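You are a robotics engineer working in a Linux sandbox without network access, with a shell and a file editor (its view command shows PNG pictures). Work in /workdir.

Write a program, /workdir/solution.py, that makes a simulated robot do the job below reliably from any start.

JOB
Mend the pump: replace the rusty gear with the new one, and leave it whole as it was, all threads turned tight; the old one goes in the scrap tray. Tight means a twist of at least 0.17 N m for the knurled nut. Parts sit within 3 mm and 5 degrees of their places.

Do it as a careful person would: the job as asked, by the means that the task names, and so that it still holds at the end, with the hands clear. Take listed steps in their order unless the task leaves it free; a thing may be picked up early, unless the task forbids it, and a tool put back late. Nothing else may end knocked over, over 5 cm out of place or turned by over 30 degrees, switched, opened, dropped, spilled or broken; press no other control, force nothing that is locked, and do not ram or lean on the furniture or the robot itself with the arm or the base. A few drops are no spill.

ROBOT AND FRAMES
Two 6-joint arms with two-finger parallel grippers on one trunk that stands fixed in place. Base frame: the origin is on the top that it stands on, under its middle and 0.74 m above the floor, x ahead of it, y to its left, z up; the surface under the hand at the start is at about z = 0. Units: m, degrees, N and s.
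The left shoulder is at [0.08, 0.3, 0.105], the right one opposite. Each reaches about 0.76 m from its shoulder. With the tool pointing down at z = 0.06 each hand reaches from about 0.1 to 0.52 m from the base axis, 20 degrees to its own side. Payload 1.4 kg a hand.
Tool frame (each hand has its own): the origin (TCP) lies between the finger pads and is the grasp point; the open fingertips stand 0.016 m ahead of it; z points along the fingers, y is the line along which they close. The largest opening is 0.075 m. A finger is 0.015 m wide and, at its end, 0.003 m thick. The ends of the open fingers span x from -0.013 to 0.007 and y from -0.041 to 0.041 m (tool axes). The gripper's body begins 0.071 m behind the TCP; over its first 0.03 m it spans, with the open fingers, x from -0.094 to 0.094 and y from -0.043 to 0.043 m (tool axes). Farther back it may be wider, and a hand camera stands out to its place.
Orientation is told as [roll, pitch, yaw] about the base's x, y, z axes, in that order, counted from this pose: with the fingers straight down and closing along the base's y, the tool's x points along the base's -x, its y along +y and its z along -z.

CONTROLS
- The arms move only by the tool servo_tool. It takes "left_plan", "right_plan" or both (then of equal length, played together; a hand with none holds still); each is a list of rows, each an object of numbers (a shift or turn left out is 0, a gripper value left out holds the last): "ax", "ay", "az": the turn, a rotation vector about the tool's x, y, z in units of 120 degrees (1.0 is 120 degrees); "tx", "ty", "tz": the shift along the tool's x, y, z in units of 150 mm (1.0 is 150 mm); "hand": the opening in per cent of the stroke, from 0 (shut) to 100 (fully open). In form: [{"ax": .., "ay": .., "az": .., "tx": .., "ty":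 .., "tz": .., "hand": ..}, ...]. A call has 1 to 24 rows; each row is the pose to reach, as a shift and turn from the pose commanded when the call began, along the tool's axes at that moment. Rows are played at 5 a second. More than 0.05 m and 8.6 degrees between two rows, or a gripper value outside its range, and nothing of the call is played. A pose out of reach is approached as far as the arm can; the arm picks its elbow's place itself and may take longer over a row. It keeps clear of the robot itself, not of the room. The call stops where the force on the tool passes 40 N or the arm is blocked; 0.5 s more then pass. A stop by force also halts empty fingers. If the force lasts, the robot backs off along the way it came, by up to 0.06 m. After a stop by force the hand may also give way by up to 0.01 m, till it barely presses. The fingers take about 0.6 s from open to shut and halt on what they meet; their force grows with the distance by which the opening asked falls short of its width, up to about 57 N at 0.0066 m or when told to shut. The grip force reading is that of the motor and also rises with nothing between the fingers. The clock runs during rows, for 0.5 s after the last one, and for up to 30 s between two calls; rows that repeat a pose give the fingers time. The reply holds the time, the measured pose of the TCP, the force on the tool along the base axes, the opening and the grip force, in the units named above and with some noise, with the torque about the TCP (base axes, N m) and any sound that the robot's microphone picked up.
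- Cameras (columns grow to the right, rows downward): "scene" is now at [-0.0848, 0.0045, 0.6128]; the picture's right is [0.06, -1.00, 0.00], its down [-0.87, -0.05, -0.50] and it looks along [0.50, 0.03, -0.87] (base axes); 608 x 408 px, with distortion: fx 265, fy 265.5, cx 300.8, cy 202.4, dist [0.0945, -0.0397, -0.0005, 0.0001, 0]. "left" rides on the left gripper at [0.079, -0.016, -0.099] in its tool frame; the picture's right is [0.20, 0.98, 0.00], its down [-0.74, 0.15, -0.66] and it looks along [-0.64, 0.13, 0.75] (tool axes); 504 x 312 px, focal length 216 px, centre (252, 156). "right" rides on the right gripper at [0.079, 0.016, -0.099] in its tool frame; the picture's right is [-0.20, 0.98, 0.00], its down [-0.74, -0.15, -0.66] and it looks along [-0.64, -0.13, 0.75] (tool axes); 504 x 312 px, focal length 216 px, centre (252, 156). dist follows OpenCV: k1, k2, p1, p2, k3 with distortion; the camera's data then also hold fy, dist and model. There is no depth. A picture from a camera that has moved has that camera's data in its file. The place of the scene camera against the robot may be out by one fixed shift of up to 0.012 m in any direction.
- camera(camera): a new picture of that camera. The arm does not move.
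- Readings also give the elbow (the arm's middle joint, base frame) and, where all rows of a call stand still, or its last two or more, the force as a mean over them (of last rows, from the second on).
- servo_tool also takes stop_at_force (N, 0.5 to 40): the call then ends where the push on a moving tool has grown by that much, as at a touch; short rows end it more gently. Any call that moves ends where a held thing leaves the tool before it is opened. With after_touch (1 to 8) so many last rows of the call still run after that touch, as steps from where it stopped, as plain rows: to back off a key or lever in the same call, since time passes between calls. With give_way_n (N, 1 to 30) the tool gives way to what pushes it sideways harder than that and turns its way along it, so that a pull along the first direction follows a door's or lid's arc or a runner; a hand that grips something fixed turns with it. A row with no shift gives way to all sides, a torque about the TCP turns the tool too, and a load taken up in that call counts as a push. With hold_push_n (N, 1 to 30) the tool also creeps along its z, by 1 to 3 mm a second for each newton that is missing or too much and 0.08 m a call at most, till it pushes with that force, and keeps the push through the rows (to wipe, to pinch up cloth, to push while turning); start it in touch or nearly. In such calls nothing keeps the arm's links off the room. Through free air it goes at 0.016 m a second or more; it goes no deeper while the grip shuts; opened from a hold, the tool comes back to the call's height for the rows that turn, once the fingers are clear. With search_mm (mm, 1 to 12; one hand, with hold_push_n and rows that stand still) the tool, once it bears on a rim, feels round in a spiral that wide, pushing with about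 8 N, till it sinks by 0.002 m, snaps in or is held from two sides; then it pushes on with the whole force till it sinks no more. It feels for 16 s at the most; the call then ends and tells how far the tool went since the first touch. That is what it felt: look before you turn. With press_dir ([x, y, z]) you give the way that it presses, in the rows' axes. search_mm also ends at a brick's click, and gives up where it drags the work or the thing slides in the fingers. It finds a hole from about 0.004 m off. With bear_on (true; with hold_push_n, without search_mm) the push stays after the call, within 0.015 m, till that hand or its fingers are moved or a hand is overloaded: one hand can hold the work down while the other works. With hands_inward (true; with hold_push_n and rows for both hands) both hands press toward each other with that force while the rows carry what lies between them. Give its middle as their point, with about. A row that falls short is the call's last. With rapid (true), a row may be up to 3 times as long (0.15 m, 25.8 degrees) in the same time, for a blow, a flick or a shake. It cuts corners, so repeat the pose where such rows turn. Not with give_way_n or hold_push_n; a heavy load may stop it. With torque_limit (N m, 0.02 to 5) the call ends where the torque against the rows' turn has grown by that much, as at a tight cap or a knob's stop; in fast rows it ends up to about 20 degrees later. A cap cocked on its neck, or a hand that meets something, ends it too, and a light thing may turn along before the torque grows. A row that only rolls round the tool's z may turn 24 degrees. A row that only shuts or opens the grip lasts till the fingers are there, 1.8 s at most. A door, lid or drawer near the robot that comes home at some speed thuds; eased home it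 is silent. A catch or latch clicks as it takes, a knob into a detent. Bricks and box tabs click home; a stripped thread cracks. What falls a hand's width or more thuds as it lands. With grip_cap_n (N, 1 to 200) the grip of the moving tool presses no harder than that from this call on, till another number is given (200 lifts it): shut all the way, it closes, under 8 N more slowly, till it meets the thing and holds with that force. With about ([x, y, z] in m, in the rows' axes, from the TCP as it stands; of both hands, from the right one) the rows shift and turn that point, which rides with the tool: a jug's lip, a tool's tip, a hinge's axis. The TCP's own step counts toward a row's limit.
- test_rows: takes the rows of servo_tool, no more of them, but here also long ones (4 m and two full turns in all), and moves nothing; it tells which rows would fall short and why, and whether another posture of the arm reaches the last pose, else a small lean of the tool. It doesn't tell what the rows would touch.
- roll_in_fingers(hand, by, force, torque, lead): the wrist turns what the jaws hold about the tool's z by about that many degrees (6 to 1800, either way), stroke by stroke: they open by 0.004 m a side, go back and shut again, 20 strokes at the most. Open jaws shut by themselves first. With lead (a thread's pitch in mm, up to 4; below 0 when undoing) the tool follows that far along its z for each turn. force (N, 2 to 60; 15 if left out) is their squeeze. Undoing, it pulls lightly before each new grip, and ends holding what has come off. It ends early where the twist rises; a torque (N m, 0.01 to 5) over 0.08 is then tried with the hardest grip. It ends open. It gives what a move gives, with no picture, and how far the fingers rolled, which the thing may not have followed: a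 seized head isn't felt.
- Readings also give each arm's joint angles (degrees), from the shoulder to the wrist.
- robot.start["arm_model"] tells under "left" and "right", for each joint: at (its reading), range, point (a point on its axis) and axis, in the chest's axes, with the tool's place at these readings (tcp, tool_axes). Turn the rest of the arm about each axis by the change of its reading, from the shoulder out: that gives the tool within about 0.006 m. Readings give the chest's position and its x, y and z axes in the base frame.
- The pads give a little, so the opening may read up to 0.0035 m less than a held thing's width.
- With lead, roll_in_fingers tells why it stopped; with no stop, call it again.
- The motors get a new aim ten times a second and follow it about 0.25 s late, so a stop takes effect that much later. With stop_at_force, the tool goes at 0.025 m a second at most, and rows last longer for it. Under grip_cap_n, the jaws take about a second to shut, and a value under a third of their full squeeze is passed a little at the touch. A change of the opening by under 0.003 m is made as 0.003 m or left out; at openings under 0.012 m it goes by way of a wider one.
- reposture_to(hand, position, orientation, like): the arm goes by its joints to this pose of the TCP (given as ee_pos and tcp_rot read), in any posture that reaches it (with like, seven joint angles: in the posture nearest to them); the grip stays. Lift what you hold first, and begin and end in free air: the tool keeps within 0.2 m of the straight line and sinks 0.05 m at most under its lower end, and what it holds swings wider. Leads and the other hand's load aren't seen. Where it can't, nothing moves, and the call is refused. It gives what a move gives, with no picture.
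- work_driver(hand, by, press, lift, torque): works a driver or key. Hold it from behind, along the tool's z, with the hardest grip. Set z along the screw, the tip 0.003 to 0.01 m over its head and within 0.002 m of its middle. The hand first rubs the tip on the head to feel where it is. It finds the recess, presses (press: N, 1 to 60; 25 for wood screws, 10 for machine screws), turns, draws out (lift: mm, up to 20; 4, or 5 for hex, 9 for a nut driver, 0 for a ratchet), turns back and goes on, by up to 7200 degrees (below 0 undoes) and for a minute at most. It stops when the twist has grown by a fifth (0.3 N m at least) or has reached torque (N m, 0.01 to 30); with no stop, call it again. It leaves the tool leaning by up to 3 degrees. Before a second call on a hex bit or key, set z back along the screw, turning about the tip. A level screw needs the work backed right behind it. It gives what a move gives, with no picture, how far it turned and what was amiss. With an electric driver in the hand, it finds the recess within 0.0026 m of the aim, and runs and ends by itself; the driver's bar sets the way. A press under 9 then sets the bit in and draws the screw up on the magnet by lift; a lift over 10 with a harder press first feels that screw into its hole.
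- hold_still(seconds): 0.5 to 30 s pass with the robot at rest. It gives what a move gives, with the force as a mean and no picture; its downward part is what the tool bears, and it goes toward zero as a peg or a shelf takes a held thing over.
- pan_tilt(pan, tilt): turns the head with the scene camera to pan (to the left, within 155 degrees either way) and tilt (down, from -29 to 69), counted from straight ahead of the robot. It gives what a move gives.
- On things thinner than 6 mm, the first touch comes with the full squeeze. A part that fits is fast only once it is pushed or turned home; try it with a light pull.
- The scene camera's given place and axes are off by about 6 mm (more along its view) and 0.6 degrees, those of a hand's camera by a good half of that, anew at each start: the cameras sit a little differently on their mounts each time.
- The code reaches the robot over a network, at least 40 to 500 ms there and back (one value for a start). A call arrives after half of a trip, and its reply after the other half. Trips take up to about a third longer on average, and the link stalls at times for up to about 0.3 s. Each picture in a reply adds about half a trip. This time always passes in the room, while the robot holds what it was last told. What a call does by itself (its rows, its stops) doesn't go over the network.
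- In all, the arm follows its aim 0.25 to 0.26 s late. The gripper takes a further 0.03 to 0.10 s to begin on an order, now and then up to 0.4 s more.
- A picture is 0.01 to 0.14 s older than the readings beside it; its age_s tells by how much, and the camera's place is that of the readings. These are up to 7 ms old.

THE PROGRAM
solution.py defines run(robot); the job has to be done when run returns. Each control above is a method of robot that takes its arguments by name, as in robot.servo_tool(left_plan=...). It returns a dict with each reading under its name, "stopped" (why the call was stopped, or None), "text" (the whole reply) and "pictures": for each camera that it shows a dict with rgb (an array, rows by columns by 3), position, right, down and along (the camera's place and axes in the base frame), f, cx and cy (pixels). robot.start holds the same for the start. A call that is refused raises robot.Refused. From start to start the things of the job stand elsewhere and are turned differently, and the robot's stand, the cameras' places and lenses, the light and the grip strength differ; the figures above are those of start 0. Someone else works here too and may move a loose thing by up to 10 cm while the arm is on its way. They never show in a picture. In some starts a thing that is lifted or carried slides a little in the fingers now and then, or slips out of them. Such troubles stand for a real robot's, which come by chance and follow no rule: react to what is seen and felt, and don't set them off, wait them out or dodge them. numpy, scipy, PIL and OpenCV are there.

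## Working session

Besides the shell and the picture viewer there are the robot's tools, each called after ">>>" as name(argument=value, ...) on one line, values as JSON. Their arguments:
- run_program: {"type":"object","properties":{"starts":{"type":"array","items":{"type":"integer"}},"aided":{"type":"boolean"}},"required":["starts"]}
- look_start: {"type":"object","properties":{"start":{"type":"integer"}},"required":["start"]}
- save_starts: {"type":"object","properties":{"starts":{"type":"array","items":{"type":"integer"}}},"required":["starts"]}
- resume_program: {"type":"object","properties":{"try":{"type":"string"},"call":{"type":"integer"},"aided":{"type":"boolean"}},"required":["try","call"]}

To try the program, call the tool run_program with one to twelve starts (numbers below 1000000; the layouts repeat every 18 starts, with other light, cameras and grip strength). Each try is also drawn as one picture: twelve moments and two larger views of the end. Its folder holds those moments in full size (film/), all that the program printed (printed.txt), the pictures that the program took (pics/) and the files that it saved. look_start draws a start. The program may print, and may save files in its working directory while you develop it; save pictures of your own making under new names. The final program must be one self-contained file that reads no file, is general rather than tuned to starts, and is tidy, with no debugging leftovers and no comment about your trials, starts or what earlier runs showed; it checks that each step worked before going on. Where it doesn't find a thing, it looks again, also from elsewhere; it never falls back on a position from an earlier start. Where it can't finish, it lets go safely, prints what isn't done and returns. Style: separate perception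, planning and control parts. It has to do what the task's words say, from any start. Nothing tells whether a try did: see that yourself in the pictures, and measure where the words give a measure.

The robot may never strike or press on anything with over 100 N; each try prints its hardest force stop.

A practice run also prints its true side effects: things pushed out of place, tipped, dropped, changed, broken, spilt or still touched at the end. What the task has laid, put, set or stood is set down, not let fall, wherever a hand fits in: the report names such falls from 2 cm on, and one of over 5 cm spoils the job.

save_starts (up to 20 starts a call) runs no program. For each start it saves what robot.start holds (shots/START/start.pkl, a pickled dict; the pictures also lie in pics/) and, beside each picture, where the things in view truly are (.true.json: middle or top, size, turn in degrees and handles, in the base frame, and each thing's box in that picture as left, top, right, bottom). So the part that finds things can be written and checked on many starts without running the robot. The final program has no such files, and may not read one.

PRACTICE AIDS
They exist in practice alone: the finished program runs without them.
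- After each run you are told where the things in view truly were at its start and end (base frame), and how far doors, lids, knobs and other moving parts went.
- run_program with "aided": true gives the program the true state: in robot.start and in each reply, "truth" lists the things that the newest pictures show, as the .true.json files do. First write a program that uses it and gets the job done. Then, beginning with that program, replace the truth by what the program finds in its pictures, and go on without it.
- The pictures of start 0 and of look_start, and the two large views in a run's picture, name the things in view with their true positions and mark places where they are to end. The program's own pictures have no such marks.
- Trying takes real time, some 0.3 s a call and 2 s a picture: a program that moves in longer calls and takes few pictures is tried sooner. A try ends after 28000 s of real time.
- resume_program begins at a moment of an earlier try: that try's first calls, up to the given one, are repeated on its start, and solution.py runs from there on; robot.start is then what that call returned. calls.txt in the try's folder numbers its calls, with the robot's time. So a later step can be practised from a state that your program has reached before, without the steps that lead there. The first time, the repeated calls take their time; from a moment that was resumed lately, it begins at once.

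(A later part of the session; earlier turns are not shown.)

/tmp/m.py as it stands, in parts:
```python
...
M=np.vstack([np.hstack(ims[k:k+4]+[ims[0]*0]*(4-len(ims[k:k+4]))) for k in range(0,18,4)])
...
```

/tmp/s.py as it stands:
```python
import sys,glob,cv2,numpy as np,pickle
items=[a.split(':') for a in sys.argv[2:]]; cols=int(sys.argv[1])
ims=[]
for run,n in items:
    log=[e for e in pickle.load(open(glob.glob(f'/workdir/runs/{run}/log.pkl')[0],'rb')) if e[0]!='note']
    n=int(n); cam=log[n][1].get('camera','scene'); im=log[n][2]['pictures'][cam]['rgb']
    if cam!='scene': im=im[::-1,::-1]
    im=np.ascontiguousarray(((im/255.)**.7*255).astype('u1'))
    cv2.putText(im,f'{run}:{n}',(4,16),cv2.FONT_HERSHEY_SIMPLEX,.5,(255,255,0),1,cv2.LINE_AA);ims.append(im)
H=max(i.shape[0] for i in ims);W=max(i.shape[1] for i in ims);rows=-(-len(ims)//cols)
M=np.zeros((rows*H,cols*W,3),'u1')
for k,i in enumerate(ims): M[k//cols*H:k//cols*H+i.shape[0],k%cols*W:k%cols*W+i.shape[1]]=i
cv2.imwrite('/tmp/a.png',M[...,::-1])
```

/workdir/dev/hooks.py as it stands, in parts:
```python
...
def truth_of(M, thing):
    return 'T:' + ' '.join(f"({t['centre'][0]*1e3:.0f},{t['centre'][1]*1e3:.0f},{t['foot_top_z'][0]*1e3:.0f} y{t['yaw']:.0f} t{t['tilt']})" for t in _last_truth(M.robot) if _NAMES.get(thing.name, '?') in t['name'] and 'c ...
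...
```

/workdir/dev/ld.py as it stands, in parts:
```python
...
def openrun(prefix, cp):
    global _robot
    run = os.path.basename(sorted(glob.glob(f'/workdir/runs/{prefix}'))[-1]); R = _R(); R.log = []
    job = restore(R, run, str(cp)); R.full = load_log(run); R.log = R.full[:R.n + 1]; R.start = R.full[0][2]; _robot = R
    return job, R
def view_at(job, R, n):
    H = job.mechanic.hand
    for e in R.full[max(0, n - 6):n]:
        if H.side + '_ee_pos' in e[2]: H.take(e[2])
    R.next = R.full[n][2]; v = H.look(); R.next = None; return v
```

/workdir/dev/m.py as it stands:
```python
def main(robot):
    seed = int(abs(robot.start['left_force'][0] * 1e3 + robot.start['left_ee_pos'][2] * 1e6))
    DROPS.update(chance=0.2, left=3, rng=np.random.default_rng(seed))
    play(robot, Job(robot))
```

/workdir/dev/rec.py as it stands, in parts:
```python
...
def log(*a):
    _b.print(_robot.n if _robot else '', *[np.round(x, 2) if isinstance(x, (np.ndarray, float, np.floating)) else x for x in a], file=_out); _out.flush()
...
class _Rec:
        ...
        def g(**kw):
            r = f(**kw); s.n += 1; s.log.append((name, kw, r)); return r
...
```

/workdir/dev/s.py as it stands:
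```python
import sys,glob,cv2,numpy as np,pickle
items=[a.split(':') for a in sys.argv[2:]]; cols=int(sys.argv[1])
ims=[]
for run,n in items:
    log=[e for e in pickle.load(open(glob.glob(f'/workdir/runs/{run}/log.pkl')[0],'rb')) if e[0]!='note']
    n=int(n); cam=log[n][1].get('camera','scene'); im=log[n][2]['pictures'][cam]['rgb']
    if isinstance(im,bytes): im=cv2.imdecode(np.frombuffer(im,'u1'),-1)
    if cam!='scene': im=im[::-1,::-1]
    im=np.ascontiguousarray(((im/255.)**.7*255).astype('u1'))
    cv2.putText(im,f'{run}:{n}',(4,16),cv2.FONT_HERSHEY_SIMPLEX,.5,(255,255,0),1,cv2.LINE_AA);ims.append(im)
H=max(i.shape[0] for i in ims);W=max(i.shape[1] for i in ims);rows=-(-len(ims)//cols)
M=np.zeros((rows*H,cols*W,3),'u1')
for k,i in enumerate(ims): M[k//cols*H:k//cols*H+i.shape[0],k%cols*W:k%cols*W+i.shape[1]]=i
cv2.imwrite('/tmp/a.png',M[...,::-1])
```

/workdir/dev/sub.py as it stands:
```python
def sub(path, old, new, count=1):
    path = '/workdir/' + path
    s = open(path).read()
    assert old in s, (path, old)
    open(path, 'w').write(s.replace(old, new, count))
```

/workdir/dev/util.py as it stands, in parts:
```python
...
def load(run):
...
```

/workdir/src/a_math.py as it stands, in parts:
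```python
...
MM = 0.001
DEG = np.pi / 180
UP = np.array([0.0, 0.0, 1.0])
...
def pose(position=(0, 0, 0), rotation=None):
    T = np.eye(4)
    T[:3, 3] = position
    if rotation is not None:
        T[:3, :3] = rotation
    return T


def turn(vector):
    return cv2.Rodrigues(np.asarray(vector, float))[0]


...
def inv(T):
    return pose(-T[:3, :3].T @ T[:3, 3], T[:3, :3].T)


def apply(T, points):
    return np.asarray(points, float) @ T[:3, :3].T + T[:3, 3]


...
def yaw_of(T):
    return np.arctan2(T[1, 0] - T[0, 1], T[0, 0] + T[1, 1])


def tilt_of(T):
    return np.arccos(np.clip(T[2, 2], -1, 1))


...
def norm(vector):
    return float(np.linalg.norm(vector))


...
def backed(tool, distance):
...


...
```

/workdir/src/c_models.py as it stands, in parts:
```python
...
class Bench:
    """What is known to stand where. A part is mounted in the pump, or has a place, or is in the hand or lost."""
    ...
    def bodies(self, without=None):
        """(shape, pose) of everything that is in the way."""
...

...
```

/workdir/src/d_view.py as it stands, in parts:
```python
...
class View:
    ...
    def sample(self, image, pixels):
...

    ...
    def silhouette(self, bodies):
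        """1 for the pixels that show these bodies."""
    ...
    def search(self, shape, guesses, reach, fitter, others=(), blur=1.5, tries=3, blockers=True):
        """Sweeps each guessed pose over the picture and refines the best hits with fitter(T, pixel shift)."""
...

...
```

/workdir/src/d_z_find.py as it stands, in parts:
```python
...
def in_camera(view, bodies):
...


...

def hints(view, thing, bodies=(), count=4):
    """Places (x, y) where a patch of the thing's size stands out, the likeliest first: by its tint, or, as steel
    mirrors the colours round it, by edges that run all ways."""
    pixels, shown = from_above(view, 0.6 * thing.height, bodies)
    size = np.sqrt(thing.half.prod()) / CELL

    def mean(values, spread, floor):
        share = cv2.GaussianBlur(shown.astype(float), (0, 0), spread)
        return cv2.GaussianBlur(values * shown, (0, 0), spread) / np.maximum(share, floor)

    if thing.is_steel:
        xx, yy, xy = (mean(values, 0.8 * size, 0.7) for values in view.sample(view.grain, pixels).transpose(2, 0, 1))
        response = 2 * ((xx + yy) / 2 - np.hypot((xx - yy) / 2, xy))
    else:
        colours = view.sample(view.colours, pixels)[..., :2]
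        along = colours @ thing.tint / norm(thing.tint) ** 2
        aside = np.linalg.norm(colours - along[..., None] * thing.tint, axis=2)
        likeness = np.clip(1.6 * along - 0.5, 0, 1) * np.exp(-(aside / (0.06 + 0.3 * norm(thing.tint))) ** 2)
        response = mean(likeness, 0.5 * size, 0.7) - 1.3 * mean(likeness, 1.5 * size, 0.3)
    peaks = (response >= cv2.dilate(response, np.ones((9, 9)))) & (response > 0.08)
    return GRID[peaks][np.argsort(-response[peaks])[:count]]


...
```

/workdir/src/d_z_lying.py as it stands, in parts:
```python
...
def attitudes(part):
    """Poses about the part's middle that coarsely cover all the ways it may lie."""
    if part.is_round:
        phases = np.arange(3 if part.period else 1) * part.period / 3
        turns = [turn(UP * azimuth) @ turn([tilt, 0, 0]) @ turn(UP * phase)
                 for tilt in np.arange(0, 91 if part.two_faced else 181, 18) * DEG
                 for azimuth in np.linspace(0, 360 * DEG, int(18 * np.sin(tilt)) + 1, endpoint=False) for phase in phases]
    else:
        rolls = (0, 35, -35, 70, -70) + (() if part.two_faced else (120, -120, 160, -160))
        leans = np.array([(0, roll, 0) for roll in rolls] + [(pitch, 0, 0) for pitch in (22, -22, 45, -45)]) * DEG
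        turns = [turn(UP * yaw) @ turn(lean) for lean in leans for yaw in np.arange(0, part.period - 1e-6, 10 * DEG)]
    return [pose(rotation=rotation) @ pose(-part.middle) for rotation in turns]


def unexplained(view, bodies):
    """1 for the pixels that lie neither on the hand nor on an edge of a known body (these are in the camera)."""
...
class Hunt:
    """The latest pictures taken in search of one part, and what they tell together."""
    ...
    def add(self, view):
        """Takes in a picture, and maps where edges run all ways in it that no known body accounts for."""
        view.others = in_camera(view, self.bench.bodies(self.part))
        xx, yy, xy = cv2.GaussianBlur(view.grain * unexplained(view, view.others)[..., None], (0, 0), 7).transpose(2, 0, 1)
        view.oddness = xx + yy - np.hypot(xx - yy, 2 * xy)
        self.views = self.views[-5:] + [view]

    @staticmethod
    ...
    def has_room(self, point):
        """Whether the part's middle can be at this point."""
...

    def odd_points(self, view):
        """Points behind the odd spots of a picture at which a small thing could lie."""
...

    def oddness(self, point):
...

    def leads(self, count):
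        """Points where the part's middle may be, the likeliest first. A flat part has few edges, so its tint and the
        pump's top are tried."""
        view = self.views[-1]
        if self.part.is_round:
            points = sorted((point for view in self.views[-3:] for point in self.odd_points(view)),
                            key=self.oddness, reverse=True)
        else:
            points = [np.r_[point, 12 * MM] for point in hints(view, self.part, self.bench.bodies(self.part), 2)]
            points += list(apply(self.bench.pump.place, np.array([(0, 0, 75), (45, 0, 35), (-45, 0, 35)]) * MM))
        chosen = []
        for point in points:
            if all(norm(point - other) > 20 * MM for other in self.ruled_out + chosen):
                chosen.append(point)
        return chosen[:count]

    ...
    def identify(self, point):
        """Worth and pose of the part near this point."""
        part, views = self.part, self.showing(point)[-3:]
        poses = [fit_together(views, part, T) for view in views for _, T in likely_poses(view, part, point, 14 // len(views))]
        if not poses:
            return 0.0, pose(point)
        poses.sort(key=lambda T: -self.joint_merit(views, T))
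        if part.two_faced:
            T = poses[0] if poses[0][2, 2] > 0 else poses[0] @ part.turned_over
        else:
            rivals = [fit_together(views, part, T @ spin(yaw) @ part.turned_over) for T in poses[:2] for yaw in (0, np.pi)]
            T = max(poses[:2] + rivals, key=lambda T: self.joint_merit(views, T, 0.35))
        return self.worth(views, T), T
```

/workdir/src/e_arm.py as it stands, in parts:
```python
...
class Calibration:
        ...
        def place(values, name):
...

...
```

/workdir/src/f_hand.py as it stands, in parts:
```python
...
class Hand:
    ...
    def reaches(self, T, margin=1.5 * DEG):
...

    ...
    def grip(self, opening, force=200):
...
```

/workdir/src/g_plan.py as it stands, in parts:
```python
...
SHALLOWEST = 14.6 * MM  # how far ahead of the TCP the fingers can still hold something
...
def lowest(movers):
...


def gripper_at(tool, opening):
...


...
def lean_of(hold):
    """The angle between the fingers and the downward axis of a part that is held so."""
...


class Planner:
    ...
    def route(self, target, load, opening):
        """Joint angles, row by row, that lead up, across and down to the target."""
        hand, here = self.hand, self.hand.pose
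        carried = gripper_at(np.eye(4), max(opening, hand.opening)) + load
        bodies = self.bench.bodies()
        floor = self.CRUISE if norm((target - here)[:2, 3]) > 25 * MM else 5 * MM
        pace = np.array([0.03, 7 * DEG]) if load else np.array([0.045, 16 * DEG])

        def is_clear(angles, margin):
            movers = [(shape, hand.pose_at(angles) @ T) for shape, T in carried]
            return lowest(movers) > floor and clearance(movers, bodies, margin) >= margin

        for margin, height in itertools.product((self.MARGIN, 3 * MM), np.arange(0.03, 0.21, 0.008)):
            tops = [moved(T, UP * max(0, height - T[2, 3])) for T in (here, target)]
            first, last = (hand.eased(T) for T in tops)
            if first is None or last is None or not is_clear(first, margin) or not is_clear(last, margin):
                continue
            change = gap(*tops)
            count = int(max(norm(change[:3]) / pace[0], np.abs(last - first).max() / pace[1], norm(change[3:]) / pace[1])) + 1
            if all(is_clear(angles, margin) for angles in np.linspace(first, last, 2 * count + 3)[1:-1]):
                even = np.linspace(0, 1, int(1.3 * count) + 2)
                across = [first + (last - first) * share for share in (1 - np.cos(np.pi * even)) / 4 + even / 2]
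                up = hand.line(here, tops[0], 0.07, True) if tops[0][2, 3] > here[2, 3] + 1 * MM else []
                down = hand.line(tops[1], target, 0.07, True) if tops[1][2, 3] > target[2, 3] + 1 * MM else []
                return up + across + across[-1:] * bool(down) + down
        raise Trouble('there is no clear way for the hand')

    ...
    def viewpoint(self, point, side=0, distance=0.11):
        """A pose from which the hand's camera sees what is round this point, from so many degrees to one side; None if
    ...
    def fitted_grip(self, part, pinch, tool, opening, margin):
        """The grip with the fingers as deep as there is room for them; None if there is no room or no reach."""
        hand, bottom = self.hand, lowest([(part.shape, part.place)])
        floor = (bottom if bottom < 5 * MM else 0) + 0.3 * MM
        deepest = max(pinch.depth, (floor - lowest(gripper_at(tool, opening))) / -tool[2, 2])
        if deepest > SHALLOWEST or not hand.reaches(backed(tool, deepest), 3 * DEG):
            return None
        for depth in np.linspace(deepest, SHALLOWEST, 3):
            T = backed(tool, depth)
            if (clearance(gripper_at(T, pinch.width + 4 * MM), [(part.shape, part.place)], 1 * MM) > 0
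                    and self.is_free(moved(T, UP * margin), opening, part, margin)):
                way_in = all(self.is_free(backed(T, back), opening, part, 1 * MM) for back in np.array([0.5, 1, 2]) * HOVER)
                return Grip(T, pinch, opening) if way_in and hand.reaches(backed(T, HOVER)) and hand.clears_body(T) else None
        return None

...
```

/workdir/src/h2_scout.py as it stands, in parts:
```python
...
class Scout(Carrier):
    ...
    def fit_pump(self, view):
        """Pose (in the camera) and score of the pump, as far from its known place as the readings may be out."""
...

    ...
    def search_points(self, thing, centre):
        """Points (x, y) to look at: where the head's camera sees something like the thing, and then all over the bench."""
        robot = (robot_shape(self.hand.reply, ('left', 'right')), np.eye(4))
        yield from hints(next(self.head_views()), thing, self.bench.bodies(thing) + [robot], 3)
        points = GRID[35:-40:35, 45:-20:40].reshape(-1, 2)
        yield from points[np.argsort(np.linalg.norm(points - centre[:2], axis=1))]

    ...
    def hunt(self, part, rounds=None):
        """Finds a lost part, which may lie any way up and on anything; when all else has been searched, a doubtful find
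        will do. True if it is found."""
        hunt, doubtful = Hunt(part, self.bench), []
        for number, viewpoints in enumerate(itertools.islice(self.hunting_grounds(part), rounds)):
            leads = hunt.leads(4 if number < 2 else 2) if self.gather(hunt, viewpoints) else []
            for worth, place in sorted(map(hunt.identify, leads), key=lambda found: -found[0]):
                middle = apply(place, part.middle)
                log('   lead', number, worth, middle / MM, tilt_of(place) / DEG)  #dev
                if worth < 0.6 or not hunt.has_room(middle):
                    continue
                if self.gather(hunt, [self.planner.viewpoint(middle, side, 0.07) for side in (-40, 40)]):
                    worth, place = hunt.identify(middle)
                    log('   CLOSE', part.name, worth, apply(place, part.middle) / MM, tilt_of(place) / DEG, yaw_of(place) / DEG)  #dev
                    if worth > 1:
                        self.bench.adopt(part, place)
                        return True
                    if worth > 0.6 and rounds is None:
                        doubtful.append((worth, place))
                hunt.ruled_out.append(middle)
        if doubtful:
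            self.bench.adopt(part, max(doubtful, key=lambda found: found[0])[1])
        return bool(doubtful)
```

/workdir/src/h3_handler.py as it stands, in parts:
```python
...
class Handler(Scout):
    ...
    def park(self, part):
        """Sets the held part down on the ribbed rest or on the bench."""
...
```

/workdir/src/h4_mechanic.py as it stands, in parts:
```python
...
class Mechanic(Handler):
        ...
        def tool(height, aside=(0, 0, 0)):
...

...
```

```bash
cd /workdir; cat > dev/summ.py <<'E'
import sys, glob, re
for f in sorted(glob.glob(f'/workdir/runs/{sys.argv[1]}_start*/log.txt'), key=lambda f: int(re.search(r'start(\d+)', f).group(1))):
    L = open(f).read().split('\n'); out = []; inj = False
    for i, l in enumerate(L):
        w = l.split()
        if 'INJECT' in l: inj = True
        if 'SLIPPED' in l:
            T = next((re.search(r'T:(.+)', x).group(1) for x in L[i:i + 40] if ('hunt view' in x or ' rise ' in x) and re.search(r'T:(.+)', x)), '?')
            out.append(f"\n   {w[0]} {'inj' if inj else 'REAL'} {l[l.index('SLIPPED') + 8:l.index('[') - 5]} z{l[l.index('['):l.index(']')].split()[-1]} -> {T} |"); inj = False
        elif 'CLOSE' in l and ('rusty' not in l or out): out.append(f"{w[0]}:{re.search(r' (-?[0-9.]+) \[', l).group(1)}")
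        elif 'TROUBLE' in l and 'slipped' not in l: out.append(f"\n   {w[0]} TROUBLE {l.split('|')[1].strip()}")
        elif 'parking' in l and float(w[-1]) > 8: out.append(f'park(lean {float(w[-1]):.0f})')
        elif ' grip ' in l and 'pinch' in l and (float(w[w.index('lean') + 1]) > 4 or w[w.index('pinch') + 1] != '0'): out.append(f"grip(p{w[w.index('pinch') + 1]} l{float(w[w.index('lean') + 1]):.0f})")
        elif 'too wide' in l or 'blocked' in l or 'DRAG' in l: out.append(w[0] + ':' + w[1])
        elif 'DONE' in l or 'GIVE UP' in l or 'CRASH' in l: out.append('\n   ' + l)
    s = ' '.join(out); s = re.sub(r'(\n   \d+ TROUBLE ([^\n]*?)) *(?:\n   \d+ TROUBLE \2 *)+', r'\1 (again) ', s)
    print(f.split('/')[-2], s)
E
python3 dev/summ.py 030 | cut -c1-230
```

```text
030_start20 
   25 inj sprocket z30.76 -> (237,150,0 y-93 t0) | 35:1.71 179:2.12 
   216 inj wear plate z87.24 -> (404,385,17 y-90 t0) | 
   320 TROUBLE the wear plate is not to be found (again) 
   627 GIVE UP put on the wear plate
030_start21 
   101 inj second nut z101.86 -> (224,92,0 y58 t0) (245,109,-3 y107 t73) | 110:0.0 146:0.63 160:0.29 190:0.0 
   263 inj wear plate z108.22 -> (481,232,0 y-59 t0) | 273:1.95 
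   284 REAL rusty gear z99.69 -> (354,73,8 y-84 t0) | 294:1.27 320:2.28 
   347 TROUBLE the hand cannot get at the wear plate (again) 
   352 GIVE UP put on the wear plate
030_start22 
   24 inj sprocket z40.03 -> (191,128,0 y-90 t0) | 36:1.66 
   127 REAL cover z101.72 -> (403,280,-1 y-52 t4) | 138:2.45 185:2.07 
   250 inj cover z37.52 -> (403,279,-1 y-51 t4) | 260:2.49 
   298 inj first nut z99.83 -> (53,53,-5 y95 t90) (205,23,0 y50 t0) | 382:0.0 414:0.14 
   422 TROUBLE the first nut is not to be found 438:0.24 483:0.0 495:0.41 511:0.08 519:0.12 533:0.49 549:0.31 557:0.0 
   567 TROUBLE the first nut is not to be found 628:0.06 652:0.01 687:0.36 693:0.21 
   701 TROUBLE the first nut is not to be found 711:0.09 747:0.17 771:0.07 781:0.0 801:0.11 819:0.68 839:0.05 844:0.31 855:0.06 grip(p0 l37) 869:0.0 879:0.17 973:0.08 
   987 TROUBLE the first nut is not to be found 
   987 GIVE UP screw on the first nut
030_start23 
   62 inj first nut z100.09 -> (330,187,61 y73 t0) (340,100,61 y-90 t0) | 71:2.57 
   120 inj second nut z50.2 -> (230,93,0 y150 t0) (175,139,0 y-74 t0) | 134:2.9 197:2.01 
   260 inj cover z87.21 -> (320,383,17 y-89 t0) | 
   358 TROUBLE the cover is not to be found (again) 
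   649 GIVE UP put on the cover
030_start24 
   22 inj sprocket z32.07 -> (185,130,0 y-88 t0) | 36:1.86 
   104 inj second nut z53.85 -> (185,58,0 y-125 t0) (208,11,0 y36 t0) | 114:3.25 178:1.97 
   215 inj wear plate z62.86 -> (355,384,17 y-90 t0) | 295:0.19 
   321 TROUBLE the wear plate is not to be found 401:0.18 
   427 TROUBLE the wear plate is not to be found 507:0.2 
   533 TROUBLE the wear plate is not to be found 613:0.15 
   639 TROUBLE the wear plate is not to be found 
   639 GIVE UP put on the wear plate
030_start25 193:blocked 228:blocked 235:blocked 270:blocked 
   296 inj first nut z100.55 -> (209,115,-3 y-112 t73) (208,19,0 y91 t0) | 305:1.57 grip(p2 l90) park(lean 90) 330:1.41 grip(p0 l61) park(lean 60) 
   360 inj first nut z103.99 -> (151,-83,0 y-80 t90) (208,19,0 y91 t0) | 373:3.91 grip(p0 l147) park(lean 148) 401:1.51 grip(p0 l57) park(lean 57) 
   566 inj sprocket z64.12 -> (175,124,0 y-89 t0) | 580:1.75 
   612 DONE 1088.6
030_start26 
   23 inj sprocket z69.54 -> (238,151,0 y179 t0) | 33:1.62 
   64 REAL first nut z91.53 -> (223,90,0 y179 t180) (340,100,61 y-90 t0) | 75:2.79 
   147 inj wear plate z109.04 -> (330,154,46 y-95 t86) | 169:0.15 237:0.46 
   259 TROUBLE the wear plate is not to be found 274:0.55 290:1.9 320:2.17 
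   332 inj new gear z33.51 -> (280,276,0 y-150 t0) | 342:1.94 
   364 TROUBLE the hand cannot get at the wear plate (again) 
   369 GIVE UP put on the wear plate
030_start27 
   22 inj sprocket z27.88 -> (250,22,0 y-146 t180) | 32:1.27 174:1.7 grip(p1 l0) 
   205 inj new gear z72.77 -> (241,135,0 y37 t0) | 215:1.7 
   253 inj wear plate z86.93 -> (407,287,17 y-90 t0) | 
   359 TROUBLE the wear plate is not to be found (again) 505:0.25 
   573 TROUBLE the wear plate is not to be found (again) 
   678 GIVE UP put on the wear plate
030_start28 221:blocked 
   337 inj second nut z32.84 -> (340,200,61 y173 t0) (177,107,0 y-81 t0) | 347:2.95 
   445 DONE 807.0
030_start29 
   99 inj second nut z53.17 -> (229,91,0 y70 t0) (168,126,0 y-80 t0) | 113:3.18 
   123 inj cover z99.45 -> (340,150,51 y-90 t0) | 190:2.12 
   203 inj new gear z97.38 -> (308,36,-7 y-146 t90) | 212:1.74 grip(p0 l51) park(lean 51) 
   479 DONE 927.0
030_start30 
   201 REAL rusty gear z101.25 -> (371,-92,-3 y39 t90) | 211:1.27 
   223 inj new gear z72.86 -> (315,30,41 y-52 t90) | 237:1.72 grip(p0 l45) park(lean 45) 
   251 REAL new gear z122.51 -> (184,18,-15 y-91 t127) | 265:1.77 grip(p1 l93) park(lean 93) 295:1.77 
   360 inj cover z95.09 -> (347,167,0 y2 t10) | 370:2.69 390:blocked 
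   634 DONE 1263.9
030_start31 
   62 inj first nut z96.96 -> (245,39,-3 y-33 t73) (340,100,61 y-90 t0) | 72:1.57 170:2.15 219:blocked 250:blocked grip(p0 l64) park(lean 64) 
   276 inj first nut z60.94 -> (143,14,-5 y85 t90) (149,93,0 y-65 t0) | 289:3.23 383:1.45 grip(p0 l90) park(lean 90) 414:1.73 grip(p0 l63) park(lean 63) 440:2.97 
   543 DONE 1015.4
```

```bash
cd /workdir; python3 dev/s.py 3 030_start26:151 030_start26:153 030_start26:167 030_start21:108 030_start21:110 030_start25:303; grep -n -A12 "SLIPPED second" runs/030_start21/log.txt | grep -v travelled | cut -c1-150; grep -E "^(27[0-9]|28[0-9]|290) " runs/030_start26/log.txt | grep -v "lead" | cut -c1-150
```

```text
112:101 SLIPPED second nut 0.0 [269.78  98.71 101.86] heard: thud
113-101 TROUBLE 1 take off the second nut | the second nut slipped from the fingers | take_off > put_aside > park > travel > inject > check_hold
114-101 CHECKPOINT t1 call 101
116-104    hunt view 0.63 T:(224,92,0 y58 t0) (245,109,-3 y107 t73)
118-106    hunt view 0.68 T:(224,92,0 y58 t0) (245,109,-3 y107 t73)
119-106    lead 0 1.24 [241.96 106.24  10.41] 72.28
121-108    hunt view 0.67 T:(224,92,0 y58 t0) (245,109,-3 y107 t73)
123-110    hunt view 0.69 T:(224,92,0 y58 t0) (245,109,-3 y107 t73)
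124-110    CLOSE second nut 0.0 [220.22  89.62  11.82] 0.81 -71.94
270    hunt view 0.63 T:(330,154,46 y-94 t84)
271 travelled 5 rows [ 0.22 -0.4   0.94  0.09  0.17  0.16]
272    hunt view 0.55 T:(330,154,46 y-94 t84)
273 travelled 9 rows [ 0.81  0.14 -0.14 -0.02 -0.06  0.13]
274    hunt view 0.56 T:(330,154,46 y-94 t84)
274    CLOSE wear plate 0.55 [329.67 151.02  72.02] 72.25 -4.37
277 travelled 12 rows [-2.66  0.76 -1.92 -0.07  0.2   0.14]
278    hunt view 0.63 T:(330,154,46 y-94 t84)
279 travelled 15 rows [ 0.19  1.81 -1.25  0.28  0.15 -0.54]
280    hunt view 0.58 T:(330,154,46 y-94 t84)
281 travelled 8 rows [-1.06  1.33 -0.52  0.22  0.02  0.01]
282    hunt view 0.66 T:(198,169,0 y-101 t6)
283 travelled 8 rows [ 0.02  0.88 -0.94  0.16  0.36  0.06]
284    hunt view 0.7 T:(198,169,0 y-101 t6)
287 travelled 9 rows [ 0.99  0.48 -0.28  0.45  0.18  0.07]
288    hunt view 0.66 T:(198,169,0 y-101 t6)
289 travelled 9 rows [ 0.16 -1.16  0.48 -0.14 -0.29 -0.1 ]
290    hunt view 0.69 T:(198,169,0 y-101 t6)
290    CLOSE wear plate 1.9 [202.49 163.82   4.78] 6.39 169.05
290 CHECKPOINT 8 call 290
290 ===== 8 scrap the rusty gear clock 650.7 cpu 140
```

View /tmp/a.png

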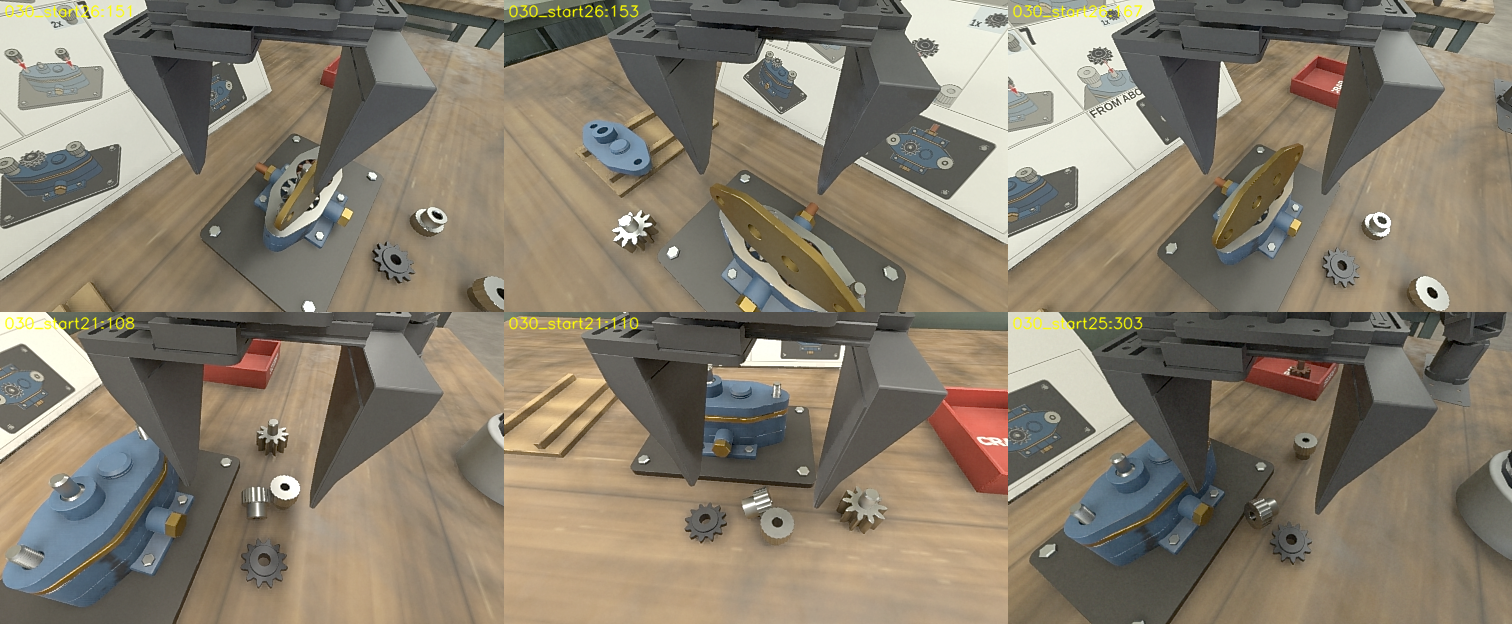

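```bash
cd /workdir; python3 - <<'E'
exec(open('/workdir/dev/sub.py').read())
# tint likeness shared
sub('src/d_z_find.py', '''def hints(view, thing''', '''def likeness(colours, tint):
    """From 0 to 1: how well these colours (red, yellow, light) show the tint."""
    along = colours[..., :2] @ tint / norm(tint) ** 2
    aside = np.linalg.norm(colours[..., :2] - along[..., None] * tint, axis=-1)
    return np.clip(1.6 * along - 0.5, 0, 1) * np.exp(-(aside / (0.06 + 0.3 * norm(tint))) ** 2)


def hints(view, thing''')
sub('src/d_z_find.py', '''        colours = view.sample(view.colours, pixels)[..., :2]
        along = colours @ thing.tint / norm(thing.tint) ** 2
        aside = np.linalg.norm(colours - along[..., None] * thing.tint, axis=2)
        likeness = np.clip(1.6 * along - 0.5, 0, 1) * np.exp(-(aside / (0.06 + 0.3 * norm(thing.tint))) ** 2)
        response = mean(likeness, 0.5 * size, 0.7) - 1.3 * mean(likeness, 1.5 * size, 0.3)
''', '''        tinted = likeness(view.sample(view.colours, pixels), thing.tint)
        response = mean(tinted, 0.5 * size, 0.7) - 1.3 * mean(tinted, 1.5 * size, 0.3)
''')
sub('src/d_z_lying.py', '''        """Takes in a picture, and maps where edges run all ways in it that no known body accounts for."""
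        view.others = in_camera(view, self.bench.bodies(self.part))
        xx, yy, xy = cv2.GaussianBlur(view.grain * unexplained(view, view.others)[..., None], (0, 0), 7).transpose(2, 0, 1)
        view.oddness = xx + yy - np.hypot(xx - yy, 2 * xy)
        self.views = self.views[-5:] + [view]
''', '''        """Takes in a picture, and maps what no known body accounts for in it: edges that run all ways, or, as a flat
        part has few of them, its tint."""
        part, pump = self.part, self.bench.pump
        view.others = in_camera(view, self.bench.bodies(part))
        if part.is_round:
            xx, yy, xy = cv2.GaussianBlur(view.grain * unexplained(view, view.others)[..., None], (0, 0), 7).transpose(2, 0, 1)
            view.oddness = xx + yy - np.hypot(xx - yy, 2 * xy)
        else:
            alike = view.others[:1] if norm(part.tint - pump.tint) < 0.1 else []
            tinted = likeness(view.colours, part.tint) * (1 - view.silhouette(view.blockers + alike))
            view.oddness = cv2.GaussianBlur(tinted, (0, 0), 14)
        self.views = self.views[-5:] + [view]
''')
sub('src/d_z_lying.py', '''        """Points where the part's middle may be, the likeliest first. A flat part has few edges, so its tint and the
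        pump's top are tried."""
        view = self.views[-1]
        if self.part.is_round:
            points = sorted((point for view in self.views[-3:] for point in self.odd_points(view)),
                            key=self.oddness, reverse=True)
        else:
            points = [np.r_[point, 12 * MM] for point in hints(view, self.part, self.bench.bodies(self.part), 2)]
            points += list(apply(self.bench.pump.place, np.array([(0, 0, 75), (45, 0, 35), (-45, 0, 35)]) * MM))
        chosen = []
        for point in points:
            if all(norm(point - other) > 20 * MM for other in self.ruled_out + chosen):
''', '''        """Points where the part's middle may be, the likeliest first. The cover's tint does not stand out on the pump."""
        points = sorted((point for view in self.views[-3:] for point in self.odd_points(view)), key=self.oddness, reverse=True)
        if self.part is self.bench.cover:
            points[1:1] = apply(self.bench.pump.place, np.array([(0, 0, 75), (45, 0, 35), (-45, 0, 35)]) * MM)
        chosen, apart = [], max(20 * MM, 0.5 * self.part.radius)
        for point in points:
            if all(norm(point - other) > apart for other in self.ruled_out + chosen):
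''')
sub('src/d_z_lying.py', '''        if not poses:
            return 0.0, pose(point)
''', '''        poses = [T for T in poses if self.has_room(apply(T, part.middle))]
        if not poses:
            return 0.0, pose(point)
''')
sub('src/d_z_lying.py', "rolls = (0, 35, -35, 70, -70) + (() if part.two_faced else (120, -120, 160, -160))",
                        "rolls = (0, 30, -30, 60, -60, 90) + (() if part.two_faced else (-90, 125, -125, 160, -160))")
sub('src/h2_scout.py', "self.planner.viewpoint(middle, side, 0.07) for side in (-40, 40)", "self.planner.viewpoint(middle, side, 0.055 + part.radius) for side in (-40, 40)")
sub('src/h2_scout.py', "GRID[35:-40:35, 45:-20:40]", "GRID[:-40:35, 45:-20:40]")
sub('src/g_plan.py', '''        for margin, height in itertools.product((self.MARGIN, 3 * MM), np.arange(0.03, 0.21, 0.008)):
''', '''        margins = (2.5 * self.MARGIN,) * any(part.is_lost for part in self.bench.parts) + (self.MARGIN, 3 * MM)
        for margin, height in itertools.product(margins, np.arange(0.03, 0.21, 0.008)):
''')
sub('src/g_plan.py', '''        """The grip with the fingers as deep as there is room for them; None if there is no room or no reach."""
        hand, bottom = self.hand, lowest([(part.shape, part.place)])
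        floor = (bottom if bottom < 5 * MM else 0) + 0.3 * MM
        deepest = max(pinch.depth, (floor - lowest(gripper_at(tool, opening))) / -tool[2, 2])
        if deepest > SHALLOWEST or not hand.reaches(backed(tool, deepest), 3 * DEG):
            return None
        for depth in np.linspace(deepest, SHALLOWEST, 3):
''', '''        """The grip with the fingers as deep as there is room for them; None if there is no room or no reach. At the
        edges of a flat part they may press on the bench, and hold with their corners when they lean."""
        hand, bottom = self.hand, lowest([(part.shape, part.place)])
        floor, shallowest = (bottom if bottom < 5 * MM else 0) + 0.3 * MM, SHALLOWEST
        if pinch.axis == 'x' and not part.is_round:
            floor, shallowest = floor - 2 * MM, shallowest + 4 * MM * norm(np.cross(tool[:3, 2], part.place[:3, 2]))
        deepest = max(pinch.depth, (floor - lowest(gripper_at(tool, pinch.width + 4 * MM))) / -tool[2, 2])
        if deepest > shallowest or not hand.reaches(backed(tool, deepest), 3 * DEG):
            return None
        for depth in np.linspace(deepest, shallowest, 3):
''')
E
dev/build.sh dev/m.py; cat > dev/t2.py <<'E'
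exec(open('/workdir/dev/ld.py').read())
import time
def fix(job):
    for p in job.bench.parts:
        fresh = [q for q in Bench().parts if q.name == p.name][0]
        for k, v in vars(fresh).items():
            if k not in vars(p): setattr(p, k, v)
def hunt_offline(run, cp, name, calls):
    job, R = openrun(run, cp); fix(job); M = job.mechanic; B = M.bench
    part = [p for p in B.parts if name in p.name][0]; hunt = Hunt(part, B)
    for n in calls:
        view = view_at(job, R, n); T, score = M.fit_pump(view); B.pump.place = view.place @ T if score > 0.42 else B.pump_mean; hunt.add(view)
    R.log = R.full[:n + 1]; t = time.time()
    print(run, name, truth_of(M, part))
    for p in hunt.leads(4):
        w, T = hunt.identify(p); log('   ', p / MM, hunt.oddness(p), '->', w, apply(T, part.middle) / MM, tilt_of(T) / DEG, yaw_of(T) / DEG, time.time() - t)
if __name__ == '__ld__' and len(sys.argv) == 1:
    hunt_offline('030_start20', 't2', 'plate', (220, 222))
    hunt_offline('030_start23', 't3', 'cover', (264, 266))
    hunt_offline('030_start26', 't3', 'plate', (151, 153))
    hunt_offline('030_start26', 't3', 'plate', (151, 153, 155, 157, 159))
    hunt_offline('030_start21', 't1', 'second', (104, 106, 108, 110))
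    hunt_offline('030_start21', 't2', 'plate', (267, 269))
    hunt_offline('030_start22', 't2', 'cover', (132, 134))
    hunt_offline('030_start30', 't4', 'cover', (364, 366))
E
export OMP_NUM_THREADS=1; grep -A12 "SLIPPED cover" runs/030_start22/log.txt runs/030_start30/log.txt | grep "hunt view" | cut -c1-80; python3 dev/t2.py;  python3 dev/why.py 030_start21 t4 plate >/dev/null
```

```text
runs/030_start22/log.txt-132    hunt view 0.71 T:(403,280,-1 y-52 t4)
runs/030_start22/log.txt-134    hunt view 0.79 T:(403,280,-1 y-52 t4)
runs/030_start22/log.txt-136    hunt view 0.66 T:(403,280,-1 y-52 t4)
runs/030_start22/log.txt-138    hunt view 0.63 T:(403,280,-1 y-52 t4)
runs/030_start22/log.txt-254    hunt view 0.66 T:(403,279,-1 y-51 t4)
runs/030_start22/log.txt-256    hunt view 0.74 T:(403,279,-1 y-51 t4)
runs/030_start22/log.txt-258    hunt view 0.66 T:(403,279,-1 y-51 t4)
runs/030_start22/log.txt-260    hunt view 0.64 T:(403,279,-1 y-51 t4)
runs/030_start30/log.txt-364    hunt view 0.52 T:(347,167,0 y2 t10)
runs/030_start30/log.txt-366    hunt view 0.58 T:(347,167,0 y2 t10)
runs/030_start30/log.txt-368    hunt view 0.49 T:(347,167,0 y2 t10)
runs/030_start30/log.txt-370    hunt view 0.54 T:(347,167,0 y2 t10)
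030_start20 plate T:(404,385,17 y-90 t0)
    [403.47 384.74  12.  ] 0.43 -> 2.17 [404.3  388.37  16.18] 0.94 1.22 1.92
    [397.2  368.65  55.  ] 0.4 -> 2.17 [404.26 388.39  16.25] 0.9 -178.74 3.71
    [379.03 395.72  70.  ] 0.32 -> 0.45 [403.84 385.03  23.96] 17.06 3.59 5.5
    [392.19 354.71  85.  ] 0.22 -> 0.07 [393.15 393.73  51.78] 29.22 170.16 7.45
030_start23 cover T:(320,383,17 y-89 t0)
    [345.03 371.71  12.  ] 0.44 -> 2.36 [342.41 383.8   28.57] 2.8 0.27 3.63
    [358.12 148.09  75.  ] 0.04 -> 0.48 [356.38 157.8   58.85] 4.79 0.09 5.56
    [403.12 147.44  35.  ] 0.04 -> -0.01 [382.35 140.19  22.41] 133.56 177.1 7.37
    [313.13 148.74  35.  ] 0.04 -> 0.18 [316.76 171.57  12.83] 137.15 -0.51 9.16
030_start26 plate T:(330,154,46 y-95 t86)
    [335.01 127.11  85.  ] 0.21 -> 1.73 [332.95 149.32  73.22] 86.25 176.05 1.25
    [342.53 185.13  70.  ] 0.19 -> 0.46 [333.41 149.28  72.26] 85.95 -4.89 3.0
    [345.87 126.5   55.  ] 0.14 -> 0.39 [340.04 156.72  62.41] 88.92 11.96 4.6
    [360.39 195.86  24.  ] 0.13 -> 0.09 [356.75 183.28  40.63] 5.18 150.24 6.11
030_start26 plate T:(330,154,46 y-95 t86)
    [334.31 108.54  70.  ] 0.21 -> 1.49 [333.55 149.63  72.3 ] 85.85 174.76 2.12
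    [346.25 144.79  55.  ] 0.21 -> 1.28 [334.   150.39  70.65] 84.94 175.43 4.07
    [338.64 189.71  70.  ] 0.2 -> 1.01 [333.9  149.01  70.52] 85.15 -5.81 6.09
    [329.16 151.19  85.  ] 0.13 -> 1.32 [333.86 149.75  71.33] 85.19 175.11 8.25
030_start21 second T:(224,92,0 y58 t0) (245,109,-3 y107 t73)
    [238.99 118.05  12.  ] 0.27 -> 0.76 [246.15 109.81  17.19] 109.55 -165.44 1.55
    [248.92  98.11  12.  ] 0.24 -> 1.08 [241.67 106.24  11.26] 73.46 19.01 2.8
    [226.76 113.48  38.  ] 0.18 -> 0.38 [241.98 106.75  34.4 ] 96.19 -63.06 4.0
    [306.39 135.96  24.  ] 0.18 -> 0.23 [296.06 128.89  12.22] 41.51 -96.35 5.31
030_start21 plate T:(481,232,0 y-59 t0)
    [459.   243.55  12.  ] 0.36 -> 1.74 [479.77 228.7    0.14] 0.67 30.53 1.8
    [441.05 233.39  38.  ] 0.35 -> 0.22 [475.76 232.17  50.99] 48.28 1.15 3.47
    [484.79 189.97  12.  ] 0.26 -> 1.74 [479.76 228.7    0.15] 0.65 30.53 5.1
    [429.36 259.75  55.  ] 0.25 -> 0.33 [389.28 249.41  51.95] 66.12 -13.89 6.81
030_start22 cover T:(403,280,-1 y-52 t4)
    [382.33 296.03  12.  ] 0.39 -> 2.17 [401.14 278.94  12.72] 5.24 36.61 3.46
    [285.68 148.85  74.8 ] 0.04 -> 0.24 [284.39 160.83  59.49] 147.04 5.51 5.12
    [330.64 148.41  34.75] 0.1 -> 0.0 [330.64 148.41  45.5 ] 0.0 0.0 5.12
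    [240.64 149.48  34.85] 0.04 -> 0.18 [255.85 166.72  63.36] 88.74 6.0 7.23
030_start30 cover T:(347,167,0 y2 t10)
    [362.41 173.07  12.  ] 0.41 -> 2.93 [353.47 167.05  13.76] 9.66 92.63 3.65
    [346.44  49.22  73.49] 0.03 -> 0.21 [341.66  46.94  61.17] 144.21 171.84 7.23
    [391.26  49.3   33.3 ] 0.03 -> 0.33 [381.24  75.78  45.98] 124.32 177.27 10.65
    [301.27  49.19  33.69] 0.1 -> 0.0 [301.27  49.19  44.44] 0.0 0.0 10.65
```

```bash
cd /workdir; cat > dev/t3.py <<'E'
src=open('/workdir/dev/t2.py').read(); exec(src[:src.index("if __name__")])
def grips(run, cp, name, place=None):
    job, R = openrun(run, cp); fix(job); R.next = {'text': ''}; M = job.mechanic
    part = [p for p in M.bench.parts if name in p.name][0]
    if place is not None: part.place = place(part); part.mounted = False; part.fallen = True
    print(run, name, [(part.pinches.index(g.pinch), round(lean_of(inv(g.tool) @ part.place) / DEG), round(180 - tilt_of(g.tool) / DEG), round(lowest(gripper_at(g.tool, g.opening)) / MM, 1), round(g.opening / MM)) for g in itertools.islice(M.planner.grips(part), 5)])
    return M
grips('030_start21', 't4', 'plate'); grips('030_start26', 't6', 'plate')
grips('030_start26', 't3', 'plate', lambda p: pose(np.array([333, 149.3, 73.2]) * MM, turn([0, 0, -4 * DEG]) @ turn([0, 86 * DEG, 0])) @ pose(-p.middle))
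for yaw in (0, 45, 95): M = grips('030_start22', 't4', 'first', lambda p: pose(np.array([53, 53, 12]) * MM, turn([0, 0, yaw * DEG]) @ turn([0, 90 * DEG, 0])) @ pose(-p.middle))
print(M.hand.chain.limits / DEG)
E
export OMP_NUM_THREADS=1; python3 dev/t3.py; python3 - <<'E'
import cv2,glob
fs=sorted(glob.glob('/workdir/runs/030_start25/film/*'));print(fs)
E
```

```text
030_start21 plate [(0, 24, 24, np.float64(-2.6), 72), (1, 24, 24, np.float64(-3.4), 72), (0, 33, 33, np.float64(-2.8), 72), (1, 33, 33, np.float64(-3.4), 72), (0, 24, 24, np.float64(-3.4), 72)]
030_start26 plate [(2, 0, 6, np.float64(-1.0), 72), (2, 0, 6, np.float64(-3.1), 72), (2, 12, 14, np.float64(-3.1), 72), (2, 0, 6, np.float64(-3.1), 72), (2, 12, 14, np.float64(-3.1), 72)]
030_start26 plate [(4, 90, 4, np.float64(84.3), 20), (4, 90, 13, np.float64(86.4), 20), (4, 90, 13, np.float64(83.7), 20), (4, 90, 24, np.float64(82.4), 20), (4, 90, 33, np.float64(82.1), 20)]
030_start22 first [(0, 57, 33, np.float64(5.0), 40), (0, 66, 24, np.float64(7.2), 40), (0, 57, 36, np.float64(-2.1), 40), (0, 57, 36, np.float64(1.1), 40), (0, 66, 28, np.float64(-0.7), 40)]
030_start22 first [(0, 45, 45, np.float64(4.9), 40), (0, 48, 42, np.float64(3.3), 40), (0, 57, 33, np.float64(3.5), 40), (0, 48, 44, np.float64(0.9), 40), (0, 48, 44, np.float64(-2.1), 40)]
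030_start22 first [(0, 66, 38, np.float64(-3.4), 40), (0, 66, 28, np.float64(2.3), 40), (0, 66, 38, np.float64(-3.4), 40), (0, 66, 28, np.float64(3.0), 34), (2, 90, 33, np.float64(8.9), 39)]
[[-148.  173.]
 [ -88.  118.]
 [   2.  175.]
 [ -88.   88.]
 [   2.  178.]
 [-118.  118.]]
['/workdir/runs/030_start25/film/00_0s.png', '/workdir/runs/030_start25/film/01_38s.png', '/workdir/runs/030_start25/film/02_78s.png', '/workdir/runs/030_start25/film/03_121s.png', '/workdir/runs/030_start25/film/04_170s.png', '/workdir/runs/030_start25/film/05_243s.png', '/workdir/runs/030_start25/film/06_385s.png', '/workdir/runs/030_start25/film/07_528s.png', '/workdir/runs/030_start25/film/08_690s.png', '/workdir/runs/030_start25/film/09_809s.png', '/workdir/runs/030_start25/film/10_948s.png', '/workdir/runs/030_start25/film/11_1089s.png']
```

```bash
cd /workdir; python3 - <<'E'
import pickle
for run in ('030_start25','030_start21'):
    log=[e for e in pickle.load(open(f'/workdir/runs/{run}/log.pkl','rb')) if e[0]!='note']
    last={}
    for n,e in enumerate(log):
        for t in e[2].get('truth') or []:
            if t['name'] in('leaflet','ribbed rest') and 'centre' in t:
                k=tuple(t['centre'][:2])
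                if last.get(t['name'])!=k: print(run,n,t['name'],k,t['yaw']); last[t['name']]=k
E
grep -E "^(2[0-2][0-9]) " runs/030_start25/log.txt | cut -c1-170 | grep -v "in hand" | head -50
```

```text
030_start25 0 leaflet (0.527, 0.274) -88.0
030_start25 0 ribbed rest (0.32, 0.385) -90.0
030_start25 381 ribbed rest (0.319, 0.381) -90.0
030_start25 413 leaflet (0.528, 0.274) -88.0
030_start25 415 leaflet (0.528, 0.275) -88.0
030_start25 416 leaflet (0.529, 0.277) -88.0
030_start25 418 leaflet (0.529, 0.278) -88.0
030_start25 421 leaflet (0.533, 0.286) -87.0
030_start21 0 ribbed rest (0.37, 0.385) -90.0
030_start21 0 leaflet (0.62, 0.153) -86.0
030_start21 263 leaflet (0.621, 0.153) -87.0
200    down 38.77 [ 0.1  -0.12 13.58 -0.19 -0.14 -0.12] [-0.7  0.   0.7] 
201    down 29.77 [ 0.3   0.75  2.94 -0.04 -0.02  0.05] [-0.8 -1.2  0.2] 
202    down 22.0 [ 0.34  0.29 -2.26  0.02 -0.09  0.15] [ 3.  -1.   4.5] 
203    held at [  0.46 -14.87  23.75] 0.23 hold [ 0.12  0.02 38.21] T:(290,136,26 y-179 t0)
203    pump 0.69 [-0.59 -0.47 -0.05 -0.18 -0.36  0.18]
207    pump 0.69 [-0.77 -0.3   0.35 -0.15 -0.24  0.08]
207    rise new gear -1.46 0.94 0.55 T:(290,136,26 y-179 t0)
207 CHECKPOINT 10 call 207
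207 ===== 10 put on the wear plate clock 432.4 cpu 37
207 grip wear plate pinch 0 lean 0.0 tool tilt 0.0 heading -89.47 o 71.5
208 travelled 19 rows [-1.04 -1.36 -0.5  -0.29 -0.16  0.02]
209    spot wear plate  0.77 [348.21 392.58  14.09   0.55   0.02] [ 0.61  0.55 -0.64 -0.02  0.    0.02] T:(358,386,17 y-90 t0)
211    spot wear plate  0.75 [347.85 391.84  14.28   0.47   0.06] [-0.36 -0.74  0.19 -0.01  0.06 -0.08] T:(358,386,17 y-90 t0)
213    settled [ 2.13 -0.05  1.9   0.01 -0.24 -0.06] 1
214 at grip [-0.64  0.26 -1.43 -0.07  0.28  0.04]
215 closed on wear plate 55.7 50.2
217    held at [ 64.85 235.07  23.28] 1.4 hold [-0.22  0.07 10.3 ] T:(356,383,24 y-90 t1)
218 travelled 19 rows [ 2.74  1.7   2.75  0.29 -0.19  0.17]
219    held at [-2.79 -1.6  99.02] 0.57 hold [-0.11  0.09 10.53] T:(285,148,100 y-90 t0)
219    pump 0.75 [ 0.61  0.54  1.29 -0.03 -0.09  0.04]
221    held at [-0.8  -1.12 89.2 ] 0.08 hold [-0.13  0.13 10.6 ] T:(289,149,91 y-90 t1)
221    pump 0.73 [ 0.7   0.76  0.72  0.03 -0.11  0.16]
223    settled [ 0.03  0.28  0.81  0.07 -0.1   0.09] 2
224    down 80.0 [-0.64  0.12 33.99 -0.06  0.08  0.03] [-0.1  0.3 -0.4] 
225    down 71.0 [-0.39 -0.37 25.3  -0.04  0.21 -0.03] [-1.4 -0.2  0.4] 
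226    down 62.0 [-0.48 -0.38 15.82  0.01  0.3  -0.05] [-0.6 -0.9 -0.7] 
227    down 53.0 [-0.5  -0.42 10.58 -0.19  0.11 -0.06] [ 0.2 -1.6  2.5] 
228    held at [-0.51 -0.38 56.6 ] 0.22 hold [-0.09  0.12 10.58] T:(290,150,58 y-89 t1)
228    pump 0.66 [ 0.21  0.24  0.54 -0.23 -0.08  0.01]
228 blocked [-0.03 -0.12 10.78  0.08 -0.15  0.09]
```

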